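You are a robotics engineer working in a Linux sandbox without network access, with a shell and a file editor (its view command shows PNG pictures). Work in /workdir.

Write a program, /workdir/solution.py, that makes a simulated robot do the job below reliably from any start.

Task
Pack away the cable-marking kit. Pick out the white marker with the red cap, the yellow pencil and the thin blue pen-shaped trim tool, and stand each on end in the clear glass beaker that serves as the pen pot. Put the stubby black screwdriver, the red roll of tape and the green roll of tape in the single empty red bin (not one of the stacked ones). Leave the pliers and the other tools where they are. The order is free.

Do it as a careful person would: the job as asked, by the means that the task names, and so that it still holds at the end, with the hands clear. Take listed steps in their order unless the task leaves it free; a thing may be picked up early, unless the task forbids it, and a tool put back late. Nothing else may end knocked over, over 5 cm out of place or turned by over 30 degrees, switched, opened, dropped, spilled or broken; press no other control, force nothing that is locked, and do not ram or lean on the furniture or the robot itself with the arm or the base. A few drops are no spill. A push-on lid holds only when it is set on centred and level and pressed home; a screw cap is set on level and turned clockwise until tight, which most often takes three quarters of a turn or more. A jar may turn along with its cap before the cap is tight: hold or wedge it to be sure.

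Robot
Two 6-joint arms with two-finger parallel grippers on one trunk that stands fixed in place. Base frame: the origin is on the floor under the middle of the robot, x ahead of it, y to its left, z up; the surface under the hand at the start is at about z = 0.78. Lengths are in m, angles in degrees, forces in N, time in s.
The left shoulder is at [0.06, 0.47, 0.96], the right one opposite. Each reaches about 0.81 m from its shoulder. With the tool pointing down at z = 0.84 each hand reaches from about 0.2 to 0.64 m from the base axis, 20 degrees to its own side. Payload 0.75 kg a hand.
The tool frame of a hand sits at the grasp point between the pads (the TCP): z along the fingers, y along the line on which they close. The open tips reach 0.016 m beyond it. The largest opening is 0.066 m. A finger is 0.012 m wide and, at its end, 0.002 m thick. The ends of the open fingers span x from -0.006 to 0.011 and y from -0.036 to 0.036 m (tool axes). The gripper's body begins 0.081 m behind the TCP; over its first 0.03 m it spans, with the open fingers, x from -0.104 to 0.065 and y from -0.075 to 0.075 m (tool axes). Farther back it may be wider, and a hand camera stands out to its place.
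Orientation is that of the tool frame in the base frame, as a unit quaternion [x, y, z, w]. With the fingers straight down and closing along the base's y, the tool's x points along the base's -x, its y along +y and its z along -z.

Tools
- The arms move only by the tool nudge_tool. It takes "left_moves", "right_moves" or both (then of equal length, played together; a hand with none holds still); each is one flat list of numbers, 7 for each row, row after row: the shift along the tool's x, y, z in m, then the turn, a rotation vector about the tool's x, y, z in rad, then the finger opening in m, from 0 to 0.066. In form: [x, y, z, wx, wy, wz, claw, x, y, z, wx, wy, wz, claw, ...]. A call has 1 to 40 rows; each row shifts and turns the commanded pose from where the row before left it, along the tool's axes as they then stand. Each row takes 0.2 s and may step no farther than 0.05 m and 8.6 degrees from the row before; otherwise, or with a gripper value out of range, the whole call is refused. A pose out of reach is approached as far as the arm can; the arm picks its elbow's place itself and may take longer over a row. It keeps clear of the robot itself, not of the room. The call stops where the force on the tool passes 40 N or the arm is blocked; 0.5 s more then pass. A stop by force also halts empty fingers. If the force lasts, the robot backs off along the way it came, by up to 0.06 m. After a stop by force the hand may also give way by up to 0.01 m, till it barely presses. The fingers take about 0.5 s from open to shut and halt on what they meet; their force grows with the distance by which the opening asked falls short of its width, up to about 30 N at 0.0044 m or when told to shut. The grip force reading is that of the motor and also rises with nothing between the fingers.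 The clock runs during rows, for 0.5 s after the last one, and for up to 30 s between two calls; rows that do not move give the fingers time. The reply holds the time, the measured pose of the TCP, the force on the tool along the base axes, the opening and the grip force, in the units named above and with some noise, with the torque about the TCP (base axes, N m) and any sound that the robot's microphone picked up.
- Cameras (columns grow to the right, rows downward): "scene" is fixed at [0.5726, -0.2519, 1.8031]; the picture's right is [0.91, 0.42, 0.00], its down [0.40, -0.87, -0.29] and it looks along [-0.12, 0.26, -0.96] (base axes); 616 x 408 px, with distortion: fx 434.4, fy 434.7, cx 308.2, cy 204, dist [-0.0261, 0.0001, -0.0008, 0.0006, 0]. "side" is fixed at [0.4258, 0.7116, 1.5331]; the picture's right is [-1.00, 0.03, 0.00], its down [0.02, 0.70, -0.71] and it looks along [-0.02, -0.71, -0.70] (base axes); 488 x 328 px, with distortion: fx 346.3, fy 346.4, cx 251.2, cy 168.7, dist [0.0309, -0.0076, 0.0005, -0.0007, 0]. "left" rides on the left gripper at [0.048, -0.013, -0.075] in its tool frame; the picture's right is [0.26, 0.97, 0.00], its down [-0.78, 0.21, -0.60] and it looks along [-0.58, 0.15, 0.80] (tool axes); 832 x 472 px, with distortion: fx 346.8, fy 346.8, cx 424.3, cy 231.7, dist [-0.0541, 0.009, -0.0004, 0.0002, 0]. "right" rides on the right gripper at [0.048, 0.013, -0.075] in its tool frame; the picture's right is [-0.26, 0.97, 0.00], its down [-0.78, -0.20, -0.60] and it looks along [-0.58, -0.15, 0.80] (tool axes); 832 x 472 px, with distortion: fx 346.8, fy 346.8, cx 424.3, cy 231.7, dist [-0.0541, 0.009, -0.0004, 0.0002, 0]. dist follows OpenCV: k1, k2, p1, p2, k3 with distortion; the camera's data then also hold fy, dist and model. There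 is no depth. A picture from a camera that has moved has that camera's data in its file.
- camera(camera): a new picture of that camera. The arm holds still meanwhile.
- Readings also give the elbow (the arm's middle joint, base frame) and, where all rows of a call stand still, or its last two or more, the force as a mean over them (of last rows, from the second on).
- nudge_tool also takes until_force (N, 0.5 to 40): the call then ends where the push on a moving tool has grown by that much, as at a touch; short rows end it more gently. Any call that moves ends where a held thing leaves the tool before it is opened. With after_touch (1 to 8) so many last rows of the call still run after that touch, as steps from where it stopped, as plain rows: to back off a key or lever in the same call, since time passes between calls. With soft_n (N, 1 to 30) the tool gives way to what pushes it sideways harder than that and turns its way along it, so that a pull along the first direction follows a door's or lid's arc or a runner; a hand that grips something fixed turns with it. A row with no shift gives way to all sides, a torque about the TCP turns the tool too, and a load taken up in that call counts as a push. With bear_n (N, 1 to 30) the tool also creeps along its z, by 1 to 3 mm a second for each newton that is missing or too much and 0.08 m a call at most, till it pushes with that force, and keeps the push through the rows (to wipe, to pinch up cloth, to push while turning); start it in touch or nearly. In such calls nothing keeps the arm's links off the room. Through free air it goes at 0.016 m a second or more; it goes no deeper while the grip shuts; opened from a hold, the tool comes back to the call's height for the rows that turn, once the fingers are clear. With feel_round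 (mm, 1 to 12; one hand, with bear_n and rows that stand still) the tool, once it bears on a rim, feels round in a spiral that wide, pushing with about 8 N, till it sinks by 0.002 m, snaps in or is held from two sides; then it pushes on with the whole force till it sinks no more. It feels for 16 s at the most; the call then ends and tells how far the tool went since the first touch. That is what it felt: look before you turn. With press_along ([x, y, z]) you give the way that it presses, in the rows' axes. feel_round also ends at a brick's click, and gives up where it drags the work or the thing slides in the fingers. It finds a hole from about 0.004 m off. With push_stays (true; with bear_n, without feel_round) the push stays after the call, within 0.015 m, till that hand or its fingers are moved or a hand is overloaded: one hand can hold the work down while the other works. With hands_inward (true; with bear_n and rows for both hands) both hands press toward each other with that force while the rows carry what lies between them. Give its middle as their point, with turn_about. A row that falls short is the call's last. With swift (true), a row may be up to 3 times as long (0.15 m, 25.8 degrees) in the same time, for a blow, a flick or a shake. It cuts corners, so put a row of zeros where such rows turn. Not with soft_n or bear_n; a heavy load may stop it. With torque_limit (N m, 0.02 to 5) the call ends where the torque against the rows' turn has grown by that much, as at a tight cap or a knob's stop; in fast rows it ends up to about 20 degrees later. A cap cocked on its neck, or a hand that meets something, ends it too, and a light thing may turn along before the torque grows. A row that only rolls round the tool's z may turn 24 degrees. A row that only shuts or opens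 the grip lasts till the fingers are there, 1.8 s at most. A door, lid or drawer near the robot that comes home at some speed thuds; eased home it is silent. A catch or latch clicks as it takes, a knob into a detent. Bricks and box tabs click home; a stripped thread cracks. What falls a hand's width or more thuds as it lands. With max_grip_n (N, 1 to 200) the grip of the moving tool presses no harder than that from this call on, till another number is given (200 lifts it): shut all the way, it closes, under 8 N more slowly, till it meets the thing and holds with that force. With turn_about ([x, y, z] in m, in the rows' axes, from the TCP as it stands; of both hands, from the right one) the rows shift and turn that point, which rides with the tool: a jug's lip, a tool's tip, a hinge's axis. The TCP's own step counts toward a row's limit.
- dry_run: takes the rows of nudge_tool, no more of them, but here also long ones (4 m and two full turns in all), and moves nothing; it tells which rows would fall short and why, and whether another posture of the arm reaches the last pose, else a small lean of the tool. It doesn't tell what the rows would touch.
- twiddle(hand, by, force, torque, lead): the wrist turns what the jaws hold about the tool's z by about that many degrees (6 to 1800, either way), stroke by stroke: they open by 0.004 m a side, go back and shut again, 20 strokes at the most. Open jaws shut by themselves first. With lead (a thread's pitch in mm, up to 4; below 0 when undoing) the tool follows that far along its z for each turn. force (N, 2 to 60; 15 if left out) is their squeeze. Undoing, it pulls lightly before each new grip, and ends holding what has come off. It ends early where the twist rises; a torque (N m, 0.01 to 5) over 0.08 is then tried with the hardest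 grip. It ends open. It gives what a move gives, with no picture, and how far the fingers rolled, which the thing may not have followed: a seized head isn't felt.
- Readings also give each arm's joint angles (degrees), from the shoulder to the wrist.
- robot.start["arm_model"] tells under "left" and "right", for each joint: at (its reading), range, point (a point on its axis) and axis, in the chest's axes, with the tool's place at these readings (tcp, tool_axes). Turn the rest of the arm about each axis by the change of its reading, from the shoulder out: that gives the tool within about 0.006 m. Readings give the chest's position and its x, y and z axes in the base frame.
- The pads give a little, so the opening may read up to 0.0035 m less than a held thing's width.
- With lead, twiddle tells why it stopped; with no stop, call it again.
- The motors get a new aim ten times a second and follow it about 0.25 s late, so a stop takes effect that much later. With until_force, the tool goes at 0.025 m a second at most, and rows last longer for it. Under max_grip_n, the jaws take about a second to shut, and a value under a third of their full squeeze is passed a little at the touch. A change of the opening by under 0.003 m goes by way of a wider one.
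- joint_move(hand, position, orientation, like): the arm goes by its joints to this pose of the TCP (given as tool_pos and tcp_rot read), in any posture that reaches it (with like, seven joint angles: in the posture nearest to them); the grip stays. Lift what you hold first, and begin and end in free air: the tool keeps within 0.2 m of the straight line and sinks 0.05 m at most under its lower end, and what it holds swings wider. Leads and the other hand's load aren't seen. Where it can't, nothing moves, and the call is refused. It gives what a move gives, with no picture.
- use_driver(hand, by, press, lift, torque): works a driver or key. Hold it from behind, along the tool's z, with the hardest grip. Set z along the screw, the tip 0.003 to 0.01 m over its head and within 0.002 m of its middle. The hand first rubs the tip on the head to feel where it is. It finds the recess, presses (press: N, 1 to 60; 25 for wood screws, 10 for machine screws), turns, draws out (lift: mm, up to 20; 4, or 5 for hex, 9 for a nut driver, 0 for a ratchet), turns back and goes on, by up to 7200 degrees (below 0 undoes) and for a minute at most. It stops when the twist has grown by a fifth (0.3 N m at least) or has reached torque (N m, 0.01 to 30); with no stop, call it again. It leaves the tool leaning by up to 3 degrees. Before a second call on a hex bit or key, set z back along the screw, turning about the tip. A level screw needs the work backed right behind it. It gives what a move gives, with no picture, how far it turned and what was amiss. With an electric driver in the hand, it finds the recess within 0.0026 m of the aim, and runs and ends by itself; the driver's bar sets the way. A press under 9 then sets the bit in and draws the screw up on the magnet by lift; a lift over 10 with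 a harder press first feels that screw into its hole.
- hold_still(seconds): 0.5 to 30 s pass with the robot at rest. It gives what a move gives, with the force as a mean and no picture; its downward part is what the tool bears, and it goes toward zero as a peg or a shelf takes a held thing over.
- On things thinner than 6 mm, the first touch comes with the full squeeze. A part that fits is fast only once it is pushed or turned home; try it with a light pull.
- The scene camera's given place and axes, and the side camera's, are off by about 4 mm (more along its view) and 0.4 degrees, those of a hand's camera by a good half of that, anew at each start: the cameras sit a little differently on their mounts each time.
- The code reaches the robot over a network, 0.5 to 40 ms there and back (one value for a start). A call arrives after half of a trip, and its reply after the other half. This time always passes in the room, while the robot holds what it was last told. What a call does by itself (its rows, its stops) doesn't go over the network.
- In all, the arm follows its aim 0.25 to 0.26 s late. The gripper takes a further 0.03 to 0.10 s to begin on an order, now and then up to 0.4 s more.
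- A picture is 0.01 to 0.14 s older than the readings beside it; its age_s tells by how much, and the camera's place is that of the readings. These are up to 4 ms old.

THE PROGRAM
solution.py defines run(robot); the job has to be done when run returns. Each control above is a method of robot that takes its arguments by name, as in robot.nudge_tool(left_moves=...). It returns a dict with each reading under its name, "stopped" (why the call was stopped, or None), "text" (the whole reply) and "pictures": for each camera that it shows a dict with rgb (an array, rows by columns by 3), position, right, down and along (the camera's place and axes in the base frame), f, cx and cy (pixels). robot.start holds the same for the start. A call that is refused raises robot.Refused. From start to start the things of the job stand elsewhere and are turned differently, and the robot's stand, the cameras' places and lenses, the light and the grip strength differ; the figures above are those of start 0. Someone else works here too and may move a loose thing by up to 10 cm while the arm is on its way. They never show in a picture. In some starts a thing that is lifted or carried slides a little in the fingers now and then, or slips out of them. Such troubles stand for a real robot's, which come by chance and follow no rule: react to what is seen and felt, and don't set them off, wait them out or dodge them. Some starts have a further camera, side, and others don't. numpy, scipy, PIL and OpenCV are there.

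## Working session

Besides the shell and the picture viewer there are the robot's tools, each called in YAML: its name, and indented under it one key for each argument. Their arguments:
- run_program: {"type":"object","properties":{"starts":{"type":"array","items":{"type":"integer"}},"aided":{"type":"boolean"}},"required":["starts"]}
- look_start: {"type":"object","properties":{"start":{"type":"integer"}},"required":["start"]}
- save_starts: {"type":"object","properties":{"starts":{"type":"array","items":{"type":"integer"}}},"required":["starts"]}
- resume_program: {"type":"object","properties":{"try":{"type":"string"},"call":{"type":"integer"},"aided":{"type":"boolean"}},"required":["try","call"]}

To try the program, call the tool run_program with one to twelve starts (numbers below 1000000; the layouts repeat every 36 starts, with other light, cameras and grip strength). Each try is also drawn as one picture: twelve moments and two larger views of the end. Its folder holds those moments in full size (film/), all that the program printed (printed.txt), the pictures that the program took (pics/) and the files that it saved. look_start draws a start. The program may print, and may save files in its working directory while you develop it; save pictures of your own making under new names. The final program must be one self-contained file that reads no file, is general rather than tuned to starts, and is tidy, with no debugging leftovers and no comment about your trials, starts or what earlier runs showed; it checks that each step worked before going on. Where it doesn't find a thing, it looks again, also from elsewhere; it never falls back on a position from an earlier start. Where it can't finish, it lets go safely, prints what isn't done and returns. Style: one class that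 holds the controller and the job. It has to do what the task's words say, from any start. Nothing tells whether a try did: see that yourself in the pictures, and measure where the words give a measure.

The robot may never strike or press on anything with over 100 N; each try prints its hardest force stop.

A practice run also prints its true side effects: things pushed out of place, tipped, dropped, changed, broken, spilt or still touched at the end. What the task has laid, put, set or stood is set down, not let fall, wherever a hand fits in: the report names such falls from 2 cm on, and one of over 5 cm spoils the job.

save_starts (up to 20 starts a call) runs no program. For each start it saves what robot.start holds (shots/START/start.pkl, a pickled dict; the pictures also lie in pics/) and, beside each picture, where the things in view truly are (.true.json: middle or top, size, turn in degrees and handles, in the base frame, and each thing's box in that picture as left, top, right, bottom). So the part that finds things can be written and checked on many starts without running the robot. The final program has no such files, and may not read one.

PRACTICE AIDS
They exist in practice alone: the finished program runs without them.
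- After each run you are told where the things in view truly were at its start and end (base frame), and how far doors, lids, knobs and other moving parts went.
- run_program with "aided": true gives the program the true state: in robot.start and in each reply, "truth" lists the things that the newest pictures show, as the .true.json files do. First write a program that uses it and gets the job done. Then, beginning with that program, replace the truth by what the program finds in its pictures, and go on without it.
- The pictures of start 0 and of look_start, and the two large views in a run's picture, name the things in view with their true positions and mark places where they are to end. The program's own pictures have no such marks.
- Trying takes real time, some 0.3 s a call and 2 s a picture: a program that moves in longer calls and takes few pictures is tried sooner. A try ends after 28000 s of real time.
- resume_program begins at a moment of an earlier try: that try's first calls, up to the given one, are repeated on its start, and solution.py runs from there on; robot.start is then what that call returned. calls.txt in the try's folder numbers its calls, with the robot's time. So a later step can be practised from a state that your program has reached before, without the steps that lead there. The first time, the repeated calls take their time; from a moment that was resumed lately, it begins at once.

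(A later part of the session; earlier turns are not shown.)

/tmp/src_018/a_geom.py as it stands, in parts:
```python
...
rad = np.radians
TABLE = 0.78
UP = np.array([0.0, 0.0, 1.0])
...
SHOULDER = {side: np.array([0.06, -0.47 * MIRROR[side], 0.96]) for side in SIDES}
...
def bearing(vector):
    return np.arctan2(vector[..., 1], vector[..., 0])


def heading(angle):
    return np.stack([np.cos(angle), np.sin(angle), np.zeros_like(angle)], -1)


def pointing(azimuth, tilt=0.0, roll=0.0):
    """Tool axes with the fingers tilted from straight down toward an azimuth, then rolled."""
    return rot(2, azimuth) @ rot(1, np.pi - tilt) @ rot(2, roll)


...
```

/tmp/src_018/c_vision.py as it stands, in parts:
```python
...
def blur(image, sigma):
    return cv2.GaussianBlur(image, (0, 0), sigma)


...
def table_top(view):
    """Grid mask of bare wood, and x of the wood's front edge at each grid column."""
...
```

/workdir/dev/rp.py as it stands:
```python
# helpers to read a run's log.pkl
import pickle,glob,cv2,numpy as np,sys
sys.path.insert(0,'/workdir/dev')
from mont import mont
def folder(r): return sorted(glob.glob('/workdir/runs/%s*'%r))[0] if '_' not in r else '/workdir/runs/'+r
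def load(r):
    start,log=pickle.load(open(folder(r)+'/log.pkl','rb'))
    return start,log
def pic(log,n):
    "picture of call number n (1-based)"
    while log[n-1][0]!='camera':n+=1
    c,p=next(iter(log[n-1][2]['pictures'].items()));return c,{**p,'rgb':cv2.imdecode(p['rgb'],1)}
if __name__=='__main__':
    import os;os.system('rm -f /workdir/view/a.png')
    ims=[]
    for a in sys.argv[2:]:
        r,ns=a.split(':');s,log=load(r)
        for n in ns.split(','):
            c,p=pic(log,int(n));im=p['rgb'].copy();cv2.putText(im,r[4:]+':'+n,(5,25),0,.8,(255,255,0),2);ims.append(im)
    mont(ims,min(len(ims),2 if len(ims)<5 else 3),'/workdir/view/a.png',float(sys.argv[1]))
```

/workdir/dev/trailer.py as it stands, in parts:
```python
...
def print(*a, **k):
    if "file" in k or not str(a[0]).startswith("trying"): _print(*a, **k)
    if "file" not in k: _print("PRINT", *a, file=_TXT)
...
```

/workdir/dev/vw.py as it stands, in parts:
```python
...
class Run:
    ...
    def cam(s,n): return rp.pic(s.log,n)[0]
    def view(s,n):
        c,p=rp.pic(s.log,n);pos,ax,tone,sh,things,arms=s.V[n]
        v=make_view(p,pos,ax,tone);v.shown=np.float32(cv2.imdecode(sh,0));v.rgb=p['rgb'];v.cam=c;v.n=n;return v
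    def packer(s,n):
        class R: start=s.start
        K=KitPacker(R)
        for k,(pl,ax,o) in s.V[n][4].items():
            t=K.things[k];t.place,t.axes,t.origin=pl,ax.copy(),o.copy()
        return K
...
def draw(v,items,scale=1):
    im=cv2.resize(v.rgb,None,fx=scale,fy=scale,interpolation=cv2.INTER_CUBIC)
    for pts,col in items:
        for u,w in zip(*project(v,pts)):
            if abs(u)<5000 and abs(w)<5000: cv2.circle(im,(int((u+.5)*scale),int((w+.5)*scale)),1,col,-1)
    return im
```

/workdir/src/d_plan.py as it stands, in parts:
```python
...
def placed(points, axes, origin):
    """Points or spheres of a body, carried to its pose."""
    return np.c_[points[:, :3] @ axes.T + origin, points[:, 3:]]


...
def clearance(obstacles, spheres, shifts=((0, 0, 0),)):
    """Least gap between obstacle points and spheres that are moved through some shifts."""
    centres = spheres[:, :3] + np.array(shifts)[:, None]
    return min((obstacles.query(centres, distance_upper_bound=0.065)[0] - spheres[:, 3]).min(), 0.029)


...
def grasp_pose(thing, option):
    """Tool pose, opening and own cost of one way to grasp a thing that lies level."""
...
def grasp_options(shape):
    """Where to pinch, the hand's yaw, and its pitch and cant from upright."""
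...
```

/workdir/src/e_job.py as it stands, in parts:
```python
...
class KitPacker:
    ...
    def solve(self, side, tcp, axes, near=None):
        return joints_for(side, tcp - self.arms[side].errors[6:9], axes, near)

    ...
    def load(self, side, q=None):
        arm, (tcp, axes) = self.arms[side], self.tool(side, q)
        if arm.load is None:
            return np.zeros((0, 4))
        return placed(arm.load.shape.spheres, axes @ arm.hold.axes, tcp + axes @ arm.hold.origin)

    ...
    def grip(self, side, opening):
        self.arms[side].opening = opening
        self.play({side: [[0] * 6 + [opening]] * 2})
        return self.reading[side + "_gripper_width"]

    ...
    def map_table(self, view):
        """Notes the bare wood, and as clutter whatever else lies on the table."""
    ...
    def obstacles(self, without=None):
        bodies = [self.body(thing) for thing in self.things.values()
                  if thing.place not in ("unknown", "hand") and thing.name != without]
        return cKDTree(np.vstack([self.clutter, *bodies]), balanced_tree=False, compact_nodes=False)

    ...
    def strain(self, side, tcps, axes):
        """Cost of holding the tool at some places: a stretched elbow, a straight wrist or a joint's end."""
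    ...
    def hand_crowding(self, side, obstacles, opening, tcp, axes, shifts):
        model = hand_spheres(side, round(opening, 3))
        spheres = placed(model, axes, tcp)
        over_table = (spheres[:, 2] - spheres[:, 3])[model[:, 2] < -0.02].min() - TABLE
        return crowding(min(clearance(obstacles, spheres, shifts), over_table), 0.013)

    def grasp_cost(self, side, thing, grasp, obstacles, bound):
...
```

```bash
cd /workdir; cat src/c_vision.py
```

```text
# ---------------------------------------------------------------- pictures

CELL = 0.0015
COARSE, FINE = (2, 8), (1.2, 5)
GRID = np.float32(np.stack([*np.meshgrid(np.arange(0.17, 0.92, CELL), np.arange(-0.62, 0.62, CELL), indexing="ij"),
                            np.full((500, 827), TABLE)], -1))


def blur(image, sigma):
    return cv2.GaussianBlur(image, (0, 0), sigma)


def masked_blur(image, mask, sigma):
    return blur(image * mask, sigma) / (blur(mask, sigma) + 1e-4)


def disc(size):
    return cv2.getStructuringElement(cv2.MORPH_ELLIPSE, (size, size))


def ramp(value, low, high):
    return np.clip((value - low) / (high - low), 0, 1)


def above_background(image):
    """What stands out from any wide patch that it lies in."""
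    return image - np.maximum(cv2.morphologyEx(image, cv2.MORPH_OPEN, np.ones((35, 35), np.uint8)), 0)


def through_lens(view, right, down, along):
    """Pixel columns and rows of points in the camera's axes; those behind it land outside the picture."""
    k1, k2, p1, p2 = (float(value) for value in view.dist[:4])
    nearness = 1 / np.maximum(along, 1e-3)
    x, y = right * nearness, down * nearness
    r2 = np.minimum(x * x + y * y, 2.5)
    scale = 1 + r2 * (k1 + k2 * r2) + np.clip(2 * p1 * y + 2 * p2 * x, -0.01, 0.01)
    return (x * scale + p2 * r2) * view.fx + view.cx, (y * scale + p1 * r2) * view.fy + view.cy


def project(view, points):
    local = np.float32(view.axes) @ (np.float32(points) - np.float32(view.position)).reshape(-1, 3).T
    return through_lens(view, *local.reshape(3, *np.shape(points)[:-1]))


def sample(image, pixels):
    return cv2.remap(image, *pixels, cv2.INTER_LINEAR)


def make_view(picture, position, axes, usual_wood):
    """A picture with its camera, and with maps of the colours as they differ from the wood's."""
    view = Record(position=position, axes=axes, fx=float(picture["f"]), fy=float(picture.get("fy", picture["f"])),
                  cx=float(picture["cx"]), cy=float(picture["cy"]), dist=picture.get("dist", np.zeros(5)))
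    logs = np.log(np.float32(picture["rgb"]) + 8)
    tones = np.dstack([logs[..., 0] - logs[..., 1], logs[..., 1] - logs[..., 2], logs[..., 1]])
    bench = sample(tones, project(view, GRID[110:430:4, 100:700:4])).reshape(-1, 3)
    bench = bench[np.all((bench > [0.0, 0.05, 4.7]) & (bench < [0.36, 0.42, 6.0]), axis=1)]
    view.wood_tone = np.median(bench, 0) if len(bench) > 60 else usual_wood
    smooth = blur(tones, 0.8) - view.wood_tone
    light = np.ascontiguousarray(smooth[..., 2])
    slope = np.hypot(cv2.Sobel(light, -1, 1, 0), cv2.Sobel(light, -1, 0, 1)) / 8
    view.woody = np.float32((abs(smooth[..., 0]) < 0.13) & (abs(smooth[..., 1]) < 0.11) & (light > -0.45))
    view.wood = cv2.erode(view.woody * (slope < 0.025), np.ones((3, 3)))
    view.grain = (logs[..., 1] + logs[..., 2]) / 2

    small = cv2.resize(np.dstack([smooth * view.wood[..., None], view.wood]), None, fx=0.125, fy=0.125,
                       interpolation=cv2.INTER_AREA)
    small = blur(small, 4)
    wood = np.float32(view.wood_tone) + cv2.resize(small[..., :3] / (small[..., 3:] + 0.02), light.shape[::-1])
    rg, gb, light = np.moveaxis(blur(tones, 0.5) - wood, 2, 0)
    overexposure = ramp(wood[..., 0] + wood[..., 2], 5.42, 5.5) * np.clip(0.2 - wood[..., 0], 0, 0.15)
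    overexposure *= ramp(-light, 0.05, 0.3)
    rg, gb, light = rg - overexposure, gb - overexposure / 2, light - overexposure / 2
    blueness = blur(np.exp(light - gb) - np.exp(light + rg), 0.7)
    bluish = ramp(-light, 0.2, 0.55) * ramp(-gb, 0.05, 0.18)
    maps = {"red": ramp(rg - 0.7 * np.clip(gb, -0.3, 0), 0.15, 0.5) * ramp(gb - 0.35 * rg, 0.15, 0.0),
            "green": ramp(-rg, 0.15, 0.4) * ramp(gb, -0.05, 0.12),
            "greenish": ramp(-rg, 0.08, 0.26) * ramp(gb, -0.14, -0.02),
            "blue": ramp(above_background(blueness), 0.03, 0.1) * bluish,
            "yellow": (ramp(above_background(gb), 0.08, 0.35) * ramp(rg, -0.15, -0.05)
                       * ramp(rg - 0.5 * gb, 0.25, 0.1) * ramp(light, -1.2, -0.8)),
            "white": ramp(-rg - gb, 0.06, 0.18) * ramp(light, -0.45, -0.2),
            "dark": (ramp(-light - 1.5 * np.clip(rg + gb, -0.25, 0), 0.55, 1.0) * ramp(rg, 0.35, 0.15)
                     * ramp(-rg, 0.55, 0.4) * ramp(gb, 0.3, 0.15)),
            "orange": ramp(rg, 0.15, 0.3) * ramp(gb - 0.35 * rg, 0.0, 0.12),
            "wood": view.woody,
            "edgy": cv2.dilate(ramp(slope, 0.012, 0.035), disc(5)),
            "line": ramp(cv2.morphologyEx(light, cv2.MORPH_BLACKHAT, disc(9)), 0.04, 0.3)}
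    maps["steel"] = np.maximum.reduce([maps["line"], maps["dark"], maps["white"], ramp(-light, 0.3, 0.6)])
    view.maps = {colour: np.float32(values) for colour, values in maps.items()}
    view.dull = (np.maximum(maps["dark"], ramp(blueness, 0.04, 0.13) * bluish) > 0.15) & (gb > -0.42)
    view.shown = np.ones_like(view.woody)
    return view


def silhouette(view, points, grow):
    """Mask of the convex hull of some points, grown by so many pixels."""
    mask = np.zeros(view.shown.shape, np.uint8)
    pixels = np.clip(np.stack(project(view, points), -1), -3000, 3000)
    hull = cv2.convexHull(np.int32(np.round(pixels)))
    cv2.fillConvexPoly(mask, hull, 1)
    cv2.polylines(mask, [hull], True, 1, 2 * grow + 1)
    return mask > 0


def without(view, bodies):
    """The view with some bodies hidden in it."""
    return changed(view, shown=view.shown * ~np.any([silhouette(view, body[::3], 1) for body in bodies], axis=0))


def agreement(views, features, axes, origins, most=400):
    """How well a shape fits the views in each of many poses (0 to 1), and how much of it shows."""
    hits, seen = np.zeros((2, len(features), len(origins)))
    shown = 0.0
    for view in views:
        eye = np.einsum("hi,hij->hj", view.position - origins, axes)
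        eye = np.float32(np.c_[eye, -np.ones(len(eye))] / np.linalg.norm(eye, axis=1, keepdims=True))
        frames = np.float32(view.axes @ np.dstack([axes, origins - view.position])).transpose(1, 0, 2)
        for i, part in enumerate(features):
            pixels = through_lens(view, *(frames @ part.points[:most].T))
            facing = eye @ part.planes[:most].T
            counted = ramp(np.minimum(facing - part.where[0], part.where[1] - facing), 0.0, 0.15)
            visible = sample(view.shown, pixels) * counted
            value = sample(view.maps[part.colour], pixels)
            hits[i] += (visible * (value if part.present else 1 - value)).sum(1)
            seen[i] += visible.sum(1)
            if i < 2 and part.present:
                shown = np.maximum(shown, visible.sum(1) / (counted.sum(1) + 1e-6))
    weights = np.array([part.weight for part in features])
    return np.exp(weights @ np.log(0.04 + 0.96 * (hits + 0.25) / (seen + 0.5)) / 2), shown


def best_fit(views, features, pose_of, seeds, steps, favour=lambda params, shown: 1.0):
    """Searches the parameters of a pose, first among seeds and then around the best of them."""
    def merit(params, parts=None, most=400):
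        score, shown = agreement(views, features[:parts], *pose_of(params), most)
        return score * ramp(shown, 0.15, 0.3) * favour(params, shown)

    steps = np.array(steps)
    for parts, most, keep in ((2, 24, 2500), (None, 48, 2500)):
        rough = [merit(seeds[i:i + 8000], parts, most) for i in range(0, len(seeds), 8000)]
        seeds = seeds[np.argsort(-np.concatenate(rough))[:keep]]
    leaders = []
    while len(seeds) and len(leaders) < 12:
        leaders.append(seeds[0])
        seeds = seeds[np.any(abs(seeds - seeds[0]) > 4 * steps, axis=1)]
    leaders = np.array(leaders)
    pattern = np.unique(np.array(list(product((0, -1, 1), repeat=len(steps)))) * steps, axis=0)
    pattern = pattern[np.argsort(np.count_nonzero(pattern, axis=1), kind="stable")]
    for scale, keep in ((1, 12), (1, 8), (1, 6), (0.5, 4), (0.5, 4), (0.5, 2), (0.25, 2), (0.25, 1), (0.12, 1),
                        (0.12, 1)):
        trials = leaders[:, None] + scale * pattern
        merits = merit(trials.reshape(-1, len(steps))).reshape(len(leaders), -1)
        leaders = trials[np.arange(len(leaders)), merits.argmax(1)][np.argsort(-merits.max(1))[:keep]]
    axes, origins = pose_of(leaders)
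    return Record(params=leaders[0], axes=axes[0], origin=origins[0], score=float(merits.max()),
                  shown=float(agreement(views, features, axes, origins)[1][0]))


def best(*fits):
    return max(fits, key=lambda fit: fit.score)


def find_lying(views, shape, features, height, centre, radius, yaw=None):
    """Looks for a thing that lies level at a height, within a radius of a place and perhaps near a yaw."""
    spots = GRID[::8, ::8].copy() if shape.kind == "bin" else GRID[::3, ::3].copy()
    spots[..., 2] = height + {"tape": TAPE_HEIGHT / 2, "bin": 0.04}.get(shape.kind, 0.0)
    anchors = {"pen": (0.044,) if shape.colour == "red" else (-0.03, 0.04),
               "screwdriver": (0.0, 0.025)}.get(shape.kind, (0.0,))
    keep = np.linalg.norm(spots[..., :2] - centre[:2], axis=-1) < radius + max(anchors) + 0.005
    if shape.colour:
        coloured = np.max([sample(view.maps[shape.colour] * view.shown, project(view, spots)) for view in views], 0)
        keep &= (cv2.dilate(coloured, disc(13)) if shape.kind == "tape" else coloured) > 0.3
    spots = np.vstack([spots[keep, :2], centre[:2]])
    yaws = rad(np.arange(0, 360, {"pen": 6, "screwdriver": 20, "bin": 12}.get(shape.kind, 360)))
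    if yaw is not None:
        yaws = yaw + yaws[abs(wrap(yaws)) < rad(50)]
    seeds = np.c_[np.repeat(spots, len(yaws), 0), np.tile(yaws, len(spots))]
    seeds = np.vstack([seeds - anchor * heading(seeds[:, 2]) for anchor in anchors] + [seeds[-len(yaws):]])

    def pose_of(params):
        return rot(2, params[:, 2]), np.c_[params[:, :2], np.full(len(params), height)]

    def favour(params, _):
        return 1.0 if yaw is None else 0.8 + 0.2 / (1 + ((params[:, 2] - yaw) / rad(15)) ** 2)

    steps = {"pen": (0.002, 0.002, 0.035), "screwdriver": (0.002, 0.002, 0.1),
             "bin": (0.004, 0.004, 0.06)}.get(shape.kind, (0.002, 0.002, 0.0))
    fits = [best_fit(views, features, pose_of, seeds, steps, favour)]
    if shape.kind in ("pen", "bin"):
        along = fits[0].axes[:, 0 if shape.kind == "pen" else 1]
        for flip in (0, np.pi) if yaw is None else (0,):
            seeds = fits[0].params + flip * UP + np.linspace(-0.016, 0.016, 9)[:, None] * along
            fits.append(best_fit(views, features, pose_of, seeds, steps, favour))
    return best(*fits)


def find_binned(views, shape, box):
    """Looks for a thing in the bin, on its floor or on the tapes; the bin's red light dulls the green."""
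    is_tape = shape.kind == "tape"
    low, high = np.array([(-0.015, -0.06), (0.015, 0.06)] if is_tape else [(-0.03, -0.072), (0.03, 0.078)])

    def pose_of(params):
        places = np.c_[np.clip(params[:, :2], low, high), BIN_FLOOR + shape.rest + np.maximum(params[:, 3], 0)]
        return rot(2, params[:, 2]), box.origin + places @ box.axes.T

    seeds = np.array(list(product(np.arange(low[0], high[0], 0.004), np.arange(low[1], high[1], 0.004),
                                  rad(np.arange(0, 360, 360 if is_tape else 30)), np.arange(5) * TAPE_HEIGHT / 2)))
    features = [changed(part, colour="greenish") if part.colour == "green" else part
                for part in off_table(shape) if (part.colour, part.where) != ("red", OUTLINE)]
    return best_fit(views, features, pose_of, seeds, (0.002, 0.002, 0.0 if is_tape else 0.12, 0.003))


def find_standing(views, shape, centre):
    """Looks for a pen that stands on the floor of a beaker and passes through its rim."""
    radius = shape.spheres[0, 3]

    def inside(places, height):
        spread = np.maximum(np.linalg.norm(places, axis=1, keepdims=True) / (0.0325 - radius), 1)
        return centre + np.c_[places / spread, np.full(len(places), height)]

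    def pose_of(params):
        foot = inside(params[:, :2], BEAKER_FLOOR + radius / 3)
        upward = unit(inside(params[:, 2:4], BEAKER_RIM) - foot)
        along, across = upward * params[:, 4:], heading(bearing(upward) + np.pi / 2)
        return np.dstack([along, across, np.cross(along, across)]), foot + shape.half * upward

    places = [place for place in product(np.arange(-0.03, 0.031, 0.005), repeat=2) if np.hypot(*place) < 0.035 - radius]
    seeds = np.array([(*foot, *top, sense) for foot, top, sense in product(places, places, (-1, 1))])
    return best_fit(views, off_table(shape), pose_of, seeds, (0.002, 0.002, 0.002, 0.002, 0.0))


def find_held(views, shape, tcp, axes, hold):
    """Looks for a thing between the fingers, where it may have slid or swung; gives its pose in the tool frame."""
    def hold_of(params):
        swing, pinch = rot(1, params[:, 3]), np.array([0.002, 0.0, 0.01])
        return swing @ hold.axes, pinch + swing @ (hold.origin - pinch) + params[:, :3]

    def pose_of(params):
        held_axes, held_origins = hold_of(params)
        return axes @ held_axes, tcp + held_origins @ axes.T

    def favour(params, shown):
        surprise = ((params / [0.022, 0.01, 0.012, rad(18)]) ** 2).sum(1)
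        return (0.7 + 0.3 / (1 + surprise)) * (0.6 + 0.4 * ramp(shown, 0.3, 0.6))

    seeds = np.array(list(product(np.arange(-0.02, 0.021, 0.004), (-0.003, 0.0, 0.003),
                                  np.arange(-0.008, 0.009, 0.004), rad(np.arange(-90, 91, 3)))))
    fit = best_fit(views, off_table(shape), pose_of, seeds, (0.002, 0.001, 0.002, 0.025), favour)
    (fit.axes,), (fit.origin,) = hold_of(fit.params[None])
    return fit


def off_table(shape):
    """The features of a shape that do not need the table behind it."""
    return [part for part in shape.features if part.colour not in ("wood", "edgy", "steel", "white")]


def relief(grain, mask, fine, coarse):
    """The wood grain between two scales, at an even contrast."""
    band = masked_blur(grain, mask, fine) - masked_blur(grain, mask, coarse)
    return np.clip(band / np.sqrt(masked_blur(band * band, mask, 8) + 4e-6), -2.5, 2.5) * mask


def match_grain(view, reference, pivot, search):
    """True place and axes of a hand camera and their information matrix, or None if no match is found."""
    grain = masked_blur(view.grain, view.wood, 1.0)
    reach = max(1.8 * (view.position[2] - TABLE), 0.25)

    def moved(motion):
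        spin = turn(motion[3:])
        return changed(view, position=spin @ (view.position - pivot) + pivot + motion[:3], axes=view.axes @ spin.T)

    def flatten(motion, grid):
        camera = moved(motion)
        pixels = project(camera, grid)
        near = np.linalg.norm(grid - np.float32(camera.position), axis=-1) < reach
        return sample(grain, pixels), np.float32(near & (sample(view.wood, pixels) > 0.9))

    rows, columns = np.nonzero(flatten(np.zeros(6), GRID[::4, ::4])[1])
    if len(rows) < 150:
        return None
    window = np.s_[max(rows.min() * 4 - 16, 0):rows.max() * 4 + 16,
                   max(columns.min() * 4 - 16, 0):columns.max() * 4 + 16]
    grid, prior = GRID[window], np.diag([0.015 ** -2] * 3 + [0.1 ** -2] * 3)

    def refine(motion, scales):
        wanted = reference.relief[scales][window]
        for _ in range(15):
            flat, mask = flatten(motion, grid)
            seen = relief(flat, mask, *scales)
            both = cv2.erode(mask * reference.wood[window], np.ones((3, 3))) > 0
            if both.sum() < 2000:
                return Record(motion=motion, likeness=0.0)
            slope = np.stack([cv2.Sobel(wanted + seen, -1, *order)[both] for order in ((0, 1), (1, 0))], 1)
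            rays = grid[both] - moved(motion).position
            slope = np.c_[slope, -(slope * rays[:, :2]).sum(1) / rays[:, 2]] / (16 * CELL)
            jacobian = np.c_[slope, np.cross(grid[both] - pivot - motion[:3], slope)]
            misfit = (seen - wanted)[both]
            weighted = jacobian.T / (30 * (1 + misfit ** 2))
            step = 1.5 * np.linalg.solve(weighted @ jacobian + prior, weighted @ misfit - prior @ motion)
            motion = np.r_[motion[:3] + step[:3], turn_of(turn(step[3:]) @ turn(motion[3:]))]
            if abs(step[:3]).max() < 1e-4 and abs(step[3:]).max() < 5e-4:
                break
        return Record(motion=motion, likeness=np.corrcoef(seen[both], wanted[both])[0, 1],
                      information=weighted @ jacobian)

    def guesses():
        wanted = cv2.copyMakeBorder(reference.relief[COARSE][window], 40, 40, 40, 40, cv2.BORDER_CONSTANT)
        found = []
        for yaw, tip in product(range(-9, 10, 3), ((0, 0), (4, 0), (-4, 0), (0, 4), (0, -4))):
            motion = np.r_[0, 0, 0, rad(tip), rad(yaw)]
            flat, mask = flatten(motion, grid)
            likeness = cv2.matchTemplate(wanted, relief(flat, mask, *COARSE), cv2.TM_CCORR) / (mask.sum() + 1)
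            motion[:2] = (np.array(np.unravel_index(likeness.argmax(), likeness.shape)) - 40) * CELL
            found.append((likeness.max(), motion))
        return [motion for _, motion in sorted(found, key=lambda entry: -entry[0])[:4]]

    for guess in guesses() if search else [np.zeros(6)]:
        match = refine(refine(guess, COARSE).motion, FINE)
        surprise = 0.0 if search else ramp(np.linalg.norm(match.motion[:3]), 0.006, 0.022)
        if match.likeness > 0.68 + 0.1 * surprise:
            camera = moved(match.motion)
            return Record(position=camera.position, axes=camera.axes, information=match.information,
                          likeness=match.likeness)
    return None


def grain_reference(view):
    """The table's wood grain as the scene camera sees it, flattened onto the grid."""
    pixels = project(view, GRID)
    wood, grain = np.float32(sample(view.wood * view.shown, pixels) > 0.9), sample(view.grain, pixels)
    return Record(wood=wood, relief={scales: relief(grain, wood, *scales) for scales in (COARSE, FINE)})


def hide(view, spheres):
    """Marks as hidden what is dark within the outline of some spheres (x, y, z, radius) of the robot."""
    near = np.zeros(view.shown.shape, np.uint8)
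    depths = (spheres[:, :3] - view.position) @ view.axes[2]
    for u, v, depth, radius in zip(*project(view, spheres[:, :3]), depths, spheres[:, 3]):
        if depth > 0.01 and max(abs(u), abs(v)) < 2000:
            cv2.circle(near, (int(u), int(v)), int(view.fx * radius / depth) + 2, 1, -1)
    view.shown *= 1 - cv2.dilate(near * view.dull, disc(5))


def table_top(view):
    """Grid mask of bare wood, and x of the wood's front edge at each grid column."""
    wood = np.uint8(sample(view.woody * view.shown, project(view, GRID)) > 0.5)
    middle = abs(GRID[0, :, 1]) < 0.4
    _, labels, stats, _ = cv2.connectedComponentsWithStats(cv2.morphologyEx(wood, cv2.MORPH_OPEN, disc(7)) * middle)
    first = (labels == 1 + stats[1:, cv2.CC_STAT_AREA].argmax()).argmax(0)
    level = middle & (abs(first - np.median(first[middle])) < 10)
    edge = np.polyval(np.polyfit(GRID[0, level, 1], GRID[first[level], 0, 0], 1), GRID[0, :, 1])
    return wood * (GRID[..., 0] > edge), edge


def edging(edge):
    """Spheres that cover the black strip along the table's front."""
    line = np.c_[edge, GRID[0, :, 1:]][::5]
    return np.vstack([np.c_[line - [back, 0, 0], np.full(len(line), 0.008)] for back in (0.01, 0.022, 0.034, 0.046)])
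```

```bash
cd /workdir; cat > /tmp/moves.py <<'E'
import glob,re,numpy as np
S={'l':np.array([60,470]),'r':np.array([60,-470])}
for d in sorted(glob.glob('runs/01[0-9]_*')):
    try:L=open(d+'/log.txt').read().split('\n')
    except: continue
    pos={};out=[];pick=0;cur=None;slips=[]
    for l in L:
        if l.startswith('PICK'):pick+=1;cur=l.split(' ',3)[3].split(' >')[0]
        if l.startswith('PUT') or 'left the tool' in l and 'STOP' in l:
            pos.pop(cur.rsplit(' ',1)[0],None)
            if 'left the' in l:slips.append(cur[:4])
        m=re.match(r'\s+table (.+?) table \d+ [\d.]+ (?:True |False )?([\d.]+) sh [\d.]+ \[\s*([-\d.]+)\s+([-\d.]+)',l)
        if m and float(m[2])>.78:
            p=np.array([float(m[3]),float(m[4])]);n=m[1]
            if n in pos and np.linalg.norm(p-pos[n])>35:
                out.append('%s#%d %s r%d>%d'%(n[:6],pick,np.int32(p-pos[n]),min(np.linalg.norm(pos[n]-s) for s in S.values()),min(np.linalg.norm(p-s) for s in S.values())))
            pos[n]=p
    if out or slips:print(d[5:],out,slips)
E
python3 /tmp/moves.py; cat dev/plan1.py | head -30
```

```text
010_start13 [] ['gree', 'penc']
010_start20 [] ['penc']
011_start22 [] ['trim']
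011_start33 [] ['penc']
012_start30 ['trim t#3 [ -7 -40] r526>542', 'trim t#3 [ 7 40] r542>526', 'beaker#5 [-71 100] r530>420', 'trim t#5 [-62 103] r526>424'] []
013_start25 ['trim t#5 [-60   1] r463>434', 'trim t#5 [48  0] r434>457'] []
013_start61 ['trim t#5 [-56   3] r455>424', 'trim t#5 [45 -3] r424>449'] []
015_start34 ['green #2 [-89  17] r671>580'] ['trim']
015_start72 ['red ta#2 [54 28] r493>555'] []
015_start73 ['red ta#2 [-42  76] r450>441'] ['scre', 'scre']
015_start75 ['green #1 [-78  43] r567>478', 'pencil#7 [-48 -16] r399>382', 'pencil#7 [52 21] r382>398'] ['scre']
015_start76 ['trim t#4 [17 93] r568>520'] []
015_start77 ['green #1 [-39 -47] r602>598'] []
015_start79 ['red ta#2 [-46 -76] r487>420'] []
016_start118 ['red ta#3 [12 76] r517>554', 'pencil#7 [-42 -30] r370>367', 'pencil#7 [44 31] r367>370'] ['scre']
016_start119 ['screwd#3 [26 40] r515>557'] []
016_start120 ['bin#2 [-32 -59] r546>486'] []
016_start121 ['pencil#6 [-49 -25] r464>458', 'pencil#6 [38 20] r458>463'] []
016_start123 [] ['scre']
016_start127 ['screwd#4 [20 31] r304>332'] []
017_start119 ['green #1 [ 24 -50] r653>696'] []
017_start121 ['pencil#6 [-43 -26] r464>461', 'pencil#6 [33 20] r461>463'] []
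017_start123 ['red ta#2 [ 54 -19] r467>508'] []
017_start130 ['screwd#3 [-28 -90] r311>268', 'trim t#5 [-37  -9] r503>491', 'trim t#5 [37 10] r491>503'] []
017_start132 ['trim t#6 [-42  27] r525>490', 'trim t#6 [ 32 -20] r490>521'] ['scre']
017_start133 ['trim t#5 [-39   0] r468>449', 'trim t#5 [39  0] r449>468'] []
017_start134 ['green #2 [ 65 -24] r557>627'] []
018_start137 ['trim t#4 [48 85] r545>509'] []
018_start140 [] ['penc', 'penc']
018_start141 ['red ta#3 [-11 -75] r504>466'] []
018_start142 [] ['scre']
018_start147 ['pencil#6 [-51 -19] r387>371', 'pencil#6 [52 21] r371>386'] ['trim']
019_start121 ['pencil#6 [-45 -27] r464>461', 'pencil#6 [35 21] r461>463'] []
019_start150 ['red ta#3 [36 63] r500>557'] []
019_start154 ['trim t#4 [-53   8] r460>421', 'trim t#4 [41 -6] r421>451'] []
019_start155 ['trim t#6 [-8 77] r584>528', 'trim t#6 [42 -5] r528>565', 'bin#10 [-9 84] r532>553', 'bin#13 [12 58] r548>511'] ['scre', 'trim']
019_start156 ['green #1 [86 -6] r658>738'] []
019_start157 ['green #1 [-27 -27] r671>659', 'green #2 [70 19] r661>716', 'pencil#8 [-53 -20] r487>477', 'pencil#9 [64 28] r477>486'] []
from load import *
np.set_printoptions(precision=1,suppress=True,linewidth=200)
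class R: pass
def setup(s):
    R.start=d=pickle.load(open(f'/workdir/shots/{s}/start.pkl','rb'));K=KitPacker(R)
    import json
    T=truth_of(json.load(open(glob.glob(f'/workdir/shots/{s}/pics/*scene.true.json')[0]))['things'])
    for f in glob.glob(f'/workdir/shots/{s}/pics/*.true.json'):T={**truth_of(json.load(open(f))['things']),**T}
    p=d['pictures']['scene'];R.camera=lambda camera:d
    v=K.look('scene');K.bare,K.edge=table_top(v);K.bare=GRID[...,0]>K.edge
    for n,(c,y) in T.items():
        t=K.things[n];t.origin=c;t.axes=rot(2,y) if t.shape.kind not in('tape','beaker') else np.eye(3);t.place='table'
    for t in K.things.values():K.note(t,K.fit_lying(t,[v],.012,True),.6)
    K.map_table(v);return K
if __name__=='__main__':
  for s in map(int,sys.argv[1:]):
    K=setup(s);t0=time.time();o='%2d'%s
    for i in range(10):
        p=K.next_plan()
        if p is None:break
        t,r,g=p.thing,p.release,p.grasp
        t.axes=r.axes@g.hold.axes;t.origin=r.tcp+r.axes@g.hold.origin;t.place=r.goal;z=t.origin[2]
        if r.goal=='table':t.relays+=1;t.origin[2]=TABLE+t.shape.rest;t.axes=rot(2,bearing(t.axes[:,0]));ex=''
        if r.goal=='bin':
            n=sum(np.hypot(*(u.origin-t.origin)[:2])<.028 for u in K.inside('bin') if u is not t);t.origin[2]=TABLE+BIN_FLOOR+t.shape.rest+n*TAPE_HEIGHT;t.axes=rot(2,bearing(t.axes[:,0]));ex='v%.0f^%d f%.0f'%(r.params[1]*1e3,n,(z-t.origin[2])*1e3)
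        if r.goal=='beaker':
            b=K.things['beaker'].origin;ra=t.shape.spheres[0,3];f=r.params[2]*heading(r.params[0])+r.params[3]*heading(r.params[0]+np.pi/2);up=unit(.092*UP+(.033-ra)*unit(unit(heading(r.params[0]))*.02-f)-f)
            ac=heading(bearing(up)+np.pi/2);t.axes=np.c_[up,ac,np.cross(up,ac)];t.origin=b+f+.003*UP+t.shape.half*up;ex='f%.0f'%(r.params[4]*1e3)
        o+='|%s%s%s %.0f+%.0f w%.0f %s'%(t.name[:2],p.side[0].upper(),'>T'*(r.goal=='table'),p.cost-r.cost,r.cost,g.hold.width*1e3,ex)
    print(o,[n for n in HOMES if K.things[n].place!=HOMES[n]],'%.0fs'%(time.time()-t0),flush=True)
```

```bash
cd /workdir; cat > dev/state.py <<'E'
from vw import *
import re
def state(r,n):
    "packer as it stood at scene picture n"
    R=Run(r);K=R.packer(n);first=min(R.V);v0=R.view(first);K.bare,K.edge=table_top(v0)
    for l in open(rp.folder(r)+'/log.txt'):
        m=re.match(r'(left|right) \[(.*)\] \[(.*)\] \[(.*)\]',l)
        if m:K.arms[m[1]].errors=np.r_[rad(np.float64(m[2].split())),np.float64(m[3].split())/1e3,rad(np.float64(m[4].split()))]
    K.map_table(R.view(n));return R,K
E
cat > /tmp/far.py <<'E'
import sys;sys.path.insert(0,'/workdir/dev')
from state import *
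R=Run('019_start156');print([n for n in R.V if R.cam(n)=='scene'])
R,K=state('019_start156',44);t=K.things['green tape'];print(t.origin,K.arms['left'].errors[6:9]*1e3)
ob=K.obstacles(t.name);rows=[]
for o in grasp_options(t.shape):
    g=grasp_pose(t,o);s=K.strain('left',[g.tcp,g.tcp+g.entry+.055*UP],g.axes)
    if s<300:
        q=K.solve('left',g.tcp,g.axes)
        rows.append((K.grasp_cost('left',t,g,ob,1e9),g.cost,s,np.degrees(q[2]),o.grip.width*1e3,*np.degrees([o.yaw,o.pitch,o.cant])))
print(np.array(sorted(rows))[:8]);print(np.array(sorted(rows,key=lambda r:r[2]))[:8])
v=R.view(44);im=draw(v,[(K.clutter[K.clutter[:,2]<.785],(255,0,255))],2);cv2.imwrite('/workdir/view/a.png',im[...,::-1])
E
cd dev; OMP_NUM_THREADS=1 python3 /tmp/far.py
```

```text
[3, 14, 25, 35, 44, 45, 55, 64, 65, 78, 82, 89, 91, 107, 111, 118, 120, 133, 137, 144, 146]
[0.7 0.1 0.8] [-12.7  -3.    1.9]
[[ 123.1    4.1   22.2   35.4   62.   345.   -50.     0. ]
 [ 148.9    4.4    3.    43.2   62.   345.   -55.     0. ]
 [ 260.9    4.1    7.5   38.4   62.   330.   -50.     0. ]
 [ 291.3    4.4    1.2   45.6   62.   330.   -55.     0. ]
 [ 312.6    3.8  134.9   25.9   62.   330.   -45.     0. ]
 [ 343.3    4.4   20.3   37.5   62.   315.   -55.     0. ]
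 [ 373.1    4.1  112.    28.1   62.   315.   -50.     0. ]
 [1250.4    4.4  171.2   26.2   62.     0.   -55.     0. ]]
[[ 291.3    4.4    1.2   45.6   62.   330.   -55.     0. ]
 [ 148.9    4.4    3.    43.2   62.   345.   -55.     0. ]
 [ 260.9    4.1    7.5   38.4   62.   330.   -50.     0. ]
 [ 343.3    4.4   20.3   37.5   62.   315.   -55.     0. ]
 [ 123.1    4.1   22.2   35.4   62.   345.   -50.     0. ]
 [ 373.1    4.1  112.    28.1   62.   315.   -50.     0. ]
 [ 312.6    3.8  134.9   25.9   62.   330.   -45.     0. ]
 [1250.4    4.4  171.2   26.2   62.     0.   -55.     0. ]]
```

View /workdir/view/a.png

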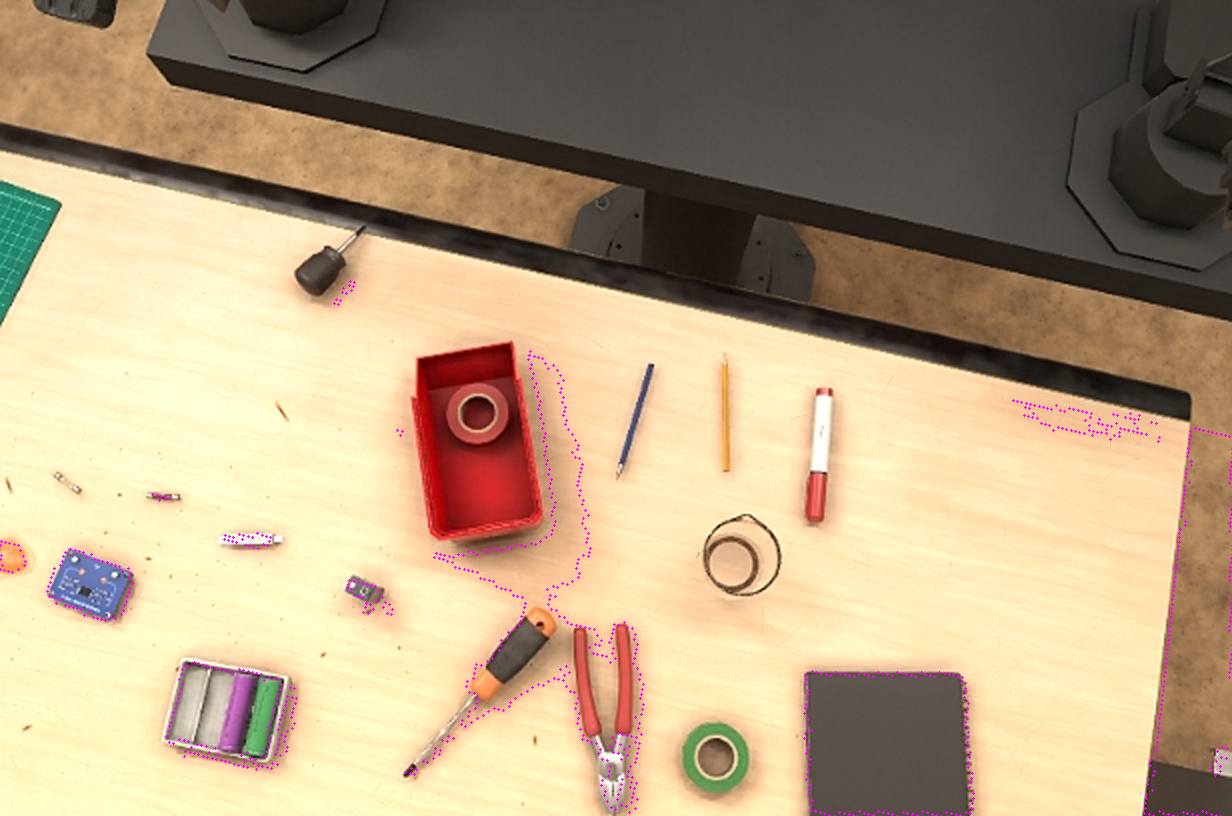

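```bash
cd /workdir; cat > /tmp/far.py <<'E'
import sys;sys.path.insert(0,'/workdir/dev')
from state import *
np.set_printoptions(precision=2)
R,K=state('019_start156',44);t=K.things['green tape']
v=R.view(44);logs=np.log(np.float32(v.rgb)+8);tones=blur(np.dstack([logs[...,0]-logs[...,1],logs[...,1]-logs[...,2],logs[...,1]]),.8)
print(v.wood_tone)
for x in (268,272,276,280,286,292,300):print(x,v.rgb[245,x],tones[245,x]-v.wood_tone)
for y in (270,273,276,280,286):print(y,v.rgb[y,250],tones[y,250]-v.wood_tone)
ob=K.obstacles(t.name);rows=[];side='left'
for swing,turnby,tilt,roll in product((-30,-15,0,15,30),(-20,-10,0,10,20),range(25,66,5),(0,90,180,270)):
    outward=bearing(t.origin-SHOULDER[side]);way=heading(outward+rad(swing));axes=pointing(outward+rad(turnby),rad(tilt),rad(roll))
    tcp=t.origin-.012*way+.006*UP-.016*axes[:,2];shifts=np.outer(np.linspace(0,-.07,5),way)
    s=K.strain(side,[tcp,tcp+.05*UP-.02*way],axes)
    if s<100:
        h=K.hand_crowding(side,ob,0.,tcp,axes,shifts);c=clearance(ob,placed(t.shape.spheres,t.axes,t.origin),shifts)
        rows.append((s+h,s,h,c*1e3,swing,turnby,tilt,roll,np.degrees(K.solve(side,tcp,axes)[2])))
print(np.array(sorted(rows))[:14])
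E
cd dev; OMP_NUM_THREADS=1 python3 /tmp/far.py
```

```text
[0.08 0.23 5.49]
268 [225  57  53] [ 1.18 -0.13 -1.35]
272 [195 150 113] [ 0.19  0.03 -0.43]
276 [201 156 118] [ 0.16  0.03 -0.39]
280 [218 171 131] [ 0.16  0.03 -0.32]
286 [235 185 142] [ 0.16  0.02 -0.23]
292 [255 207 162] [ 0.12  0.01 -0.12]
300 [255 223 176] [ 0.05 -0.   -0.05]
270 [110  77  56] [ 0.28  0.07 -1.11]
273 [140 101  75] [ 0.24  0.06 -0.84]
276 [159 114  82] [ 0.24  0.08 -0.69]
280 [195 149 111] [ 0.18  0.05 -0.43]
286 [243 193 149] [ 0.15  0.02 -0.2 ]
[[101.46  48.99  52.47  12.81   0.     0.    40.   270.    30.16]
 [112.17   1.48 110.69  12.81   0.     0.    45.   270.    42.18]
 [122.45   1.69 120.77  -0.98 -15.    20.    50.   270.    42.29]
 [151.77  27.23 124.54  -0.98 -15.    20.    45.   270.    33.12]
 [161.69   0.34 161.35  12.81   0.     0.    50.   270.    49.9 ]
 [170.08  99.58  70.5   12.81   0.    10.    40.   270.    27.36]
 [174.03  55.03 119.    27.9   15.     0.    40.    90.    29.72]
 [174.42  49.   125.42  12.81   0.     0.    40.    90.    30.16]
 [176.54   0.83 175.71  -0.98 -15.    20.    55.   270.    48.41]
 [178.9    6.81 172.09  29.    30.     0.    60.   270.    58.94]
 [195.96   0.44 195.52  27.9   15.   -10.    65.     0.    60.53]
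 [207.91   6.39 201.52  12.81   0.     0.    60.     0.    59.66]
 [208.34   1.98 206.36  12.81   0.    10.    45.   270.    40.33]
 [211.05   1.74 209.31  12.81   0.     0.    65.     0.    62.61]]
```

```bash
cd /workdir; cat > /tmp/far.py <<'E'
import sys;sys.path.insert(0,'/workdir/dev')
from state import *
np.set_printoptions(precision=1)
R,K=state('019_start156',44);t=K.things['green tape'];C=K.clutter.copy()
for H in (.035,.03,.02):
  K.clutter=C.copy();K.clutter[:,2]=np.minimum(C[:,2],TABLE+H)
  ob=K.obstacles(t.name);rows=[];side='left';print(H)
  for swing,turnby,tilt,roll in product((-15,0,15,30),(-20,-10,0,10,20),range(25,66,5),range(0,360,30)):
    outward=bearing(t.origin-SHOULDER[side]);way=heading(outward+rad(swing));axes=pointing(outward+rad(turnby),rad(tilt),rad(roll))
    tcp=t.origin-.012*way+.006*UP-.016*axes[:,2];shifts=np.outer(np.linspace(0,-.07,5),way)
    s=K.strain(side,[tcp,tcp+.05*UP-.02*way],axes)
    if s<100:
        h=K.hand_crowding(side,ob,0.,tcp,axes,shifts);c=clearance(ob,placed(t.shape.spheres,t.axes,t.origin),shifts)
        rows.append((s+h,s,h,c*1e3,swing,turnby,tilt,roll,np.degrees(K.solve(side,tcp,axes)[2])))
  print(np.array(sorted(rows))[:4]);rows=[]
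  for o in grasp_options(t.shape):
    g=grasp_pose(t,o);s=K.strain('left',[g.tcp,g.tcp+g.entry+.055*UP],g.axes)
    if s<300:
        q=K.solve('left',g.tcp,g.axes)
        rows.append((K.grasp_cost('left',t,g,ob,1e9),g.cost,s,np.degrees(q[2]),o.grip.width*1e3,*np.degrees([o.yaw,o.pitch,o.cant])))
  print(np.array(sorted(rows))[:2])
import json
for f in glob.glob('/workdir/shots/12/pics/*scene.true.json'):
    for t in json.load(open(f))['things']:print(t['name'],t['centre'],t.get('size'))
E
cd dev; OMP_NUM_THREADS=1 python3 /tmp/far.py
```

```text
0.035
[[  2.7   2.1   0.6  27.9  15.  -10.   45.  240.   39.6]
 [  2.8   0.4   2.4  12.8   0.    0.   50.  240.   49.9]
 [  2.9   2.1   0.8  27.9  15.  -10.   45.   60.   39.6]
 [  3.    0.6   2.4  27.9  15.  -10.   50.  240.   47.6]]
[[ 50.7   4.1  22.2  35.4  62.  345.  -50.    0. ]
 [ 73.3   4.4   3.   43.2  62.  345.  -55.    0. ]]
0.03
[[  1.7   0.4   1.3  12.8   0.    0.   50.  240.   49.9]
 [  2.2   1.6   0.6  12.8   0.    0.   45.  240.   42.2]
 [  2.5   0.6   1.9  27.9  15.  -10.   50.  240.   47.6]
 [  2.7   2.1   0.6  27.9  15.  -10.   45.  240.   39.6]]
[[ 28.8   4.1  22.2  35.4  62.  345.  -50.    0. ]
 [ 32.4   4.1   7.5  38.4  62.  330.  -50.    0. ]]
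0.02
[[  0.5   0.4   0.1  12.8   0.    0.   50.  240.   49.9]
 [  1.6   1.6   0.   12.8   0.    0.   45.  240.   42.2]
 [  1.8   0.6   1.2  12.8   0.  -10.   50.  240.   47.8]
 [  2.    2.    0.   12.8   0.  -10.   45.  300.   39.7]]
[[ 12.6   4.1   7.5  38.4  62.  330.  -50.    0. ]
 [ 13.5   4.4   1.2  45.6  62.  330.  -55.    0. ]]
marker pen [0.424, 0.182, 0.789] [0.135, 0.02, 0.018]
lab beaker [0.549, 0.12, 0.827] [0.075, 0.071, 0.095]
pencil [0.403, 0.082, 0.783] [0.007, 0.12, 0.006]
trim tool [0.43, -0.006, 0.783] [0.007, 0.12, 0.006]
stubby screwdriver [0.337, -0.353, 0.796] [0.095, 0.036, 0.033]
stacking parts bin [0.496, -0.149, 0.82] [0.106, 0.189, 0.08]
insulating tape [0.462, -0.378, 0.789] [0.062, 0.062, 0.019]
insulating tape [0.646, 0.149, 0.789] [0.062, 0.062, 0.019]
nine volt battery [0.66, -0.22, 0.804] [0.026, 0.017, 0.048]
power resistor [0.64, -0.35, 0.785] [0.064, 0.01, 0.01]
blackened fuse [0.62, -0.45, 0.783] [0.006, 0.006, 0.032]
```

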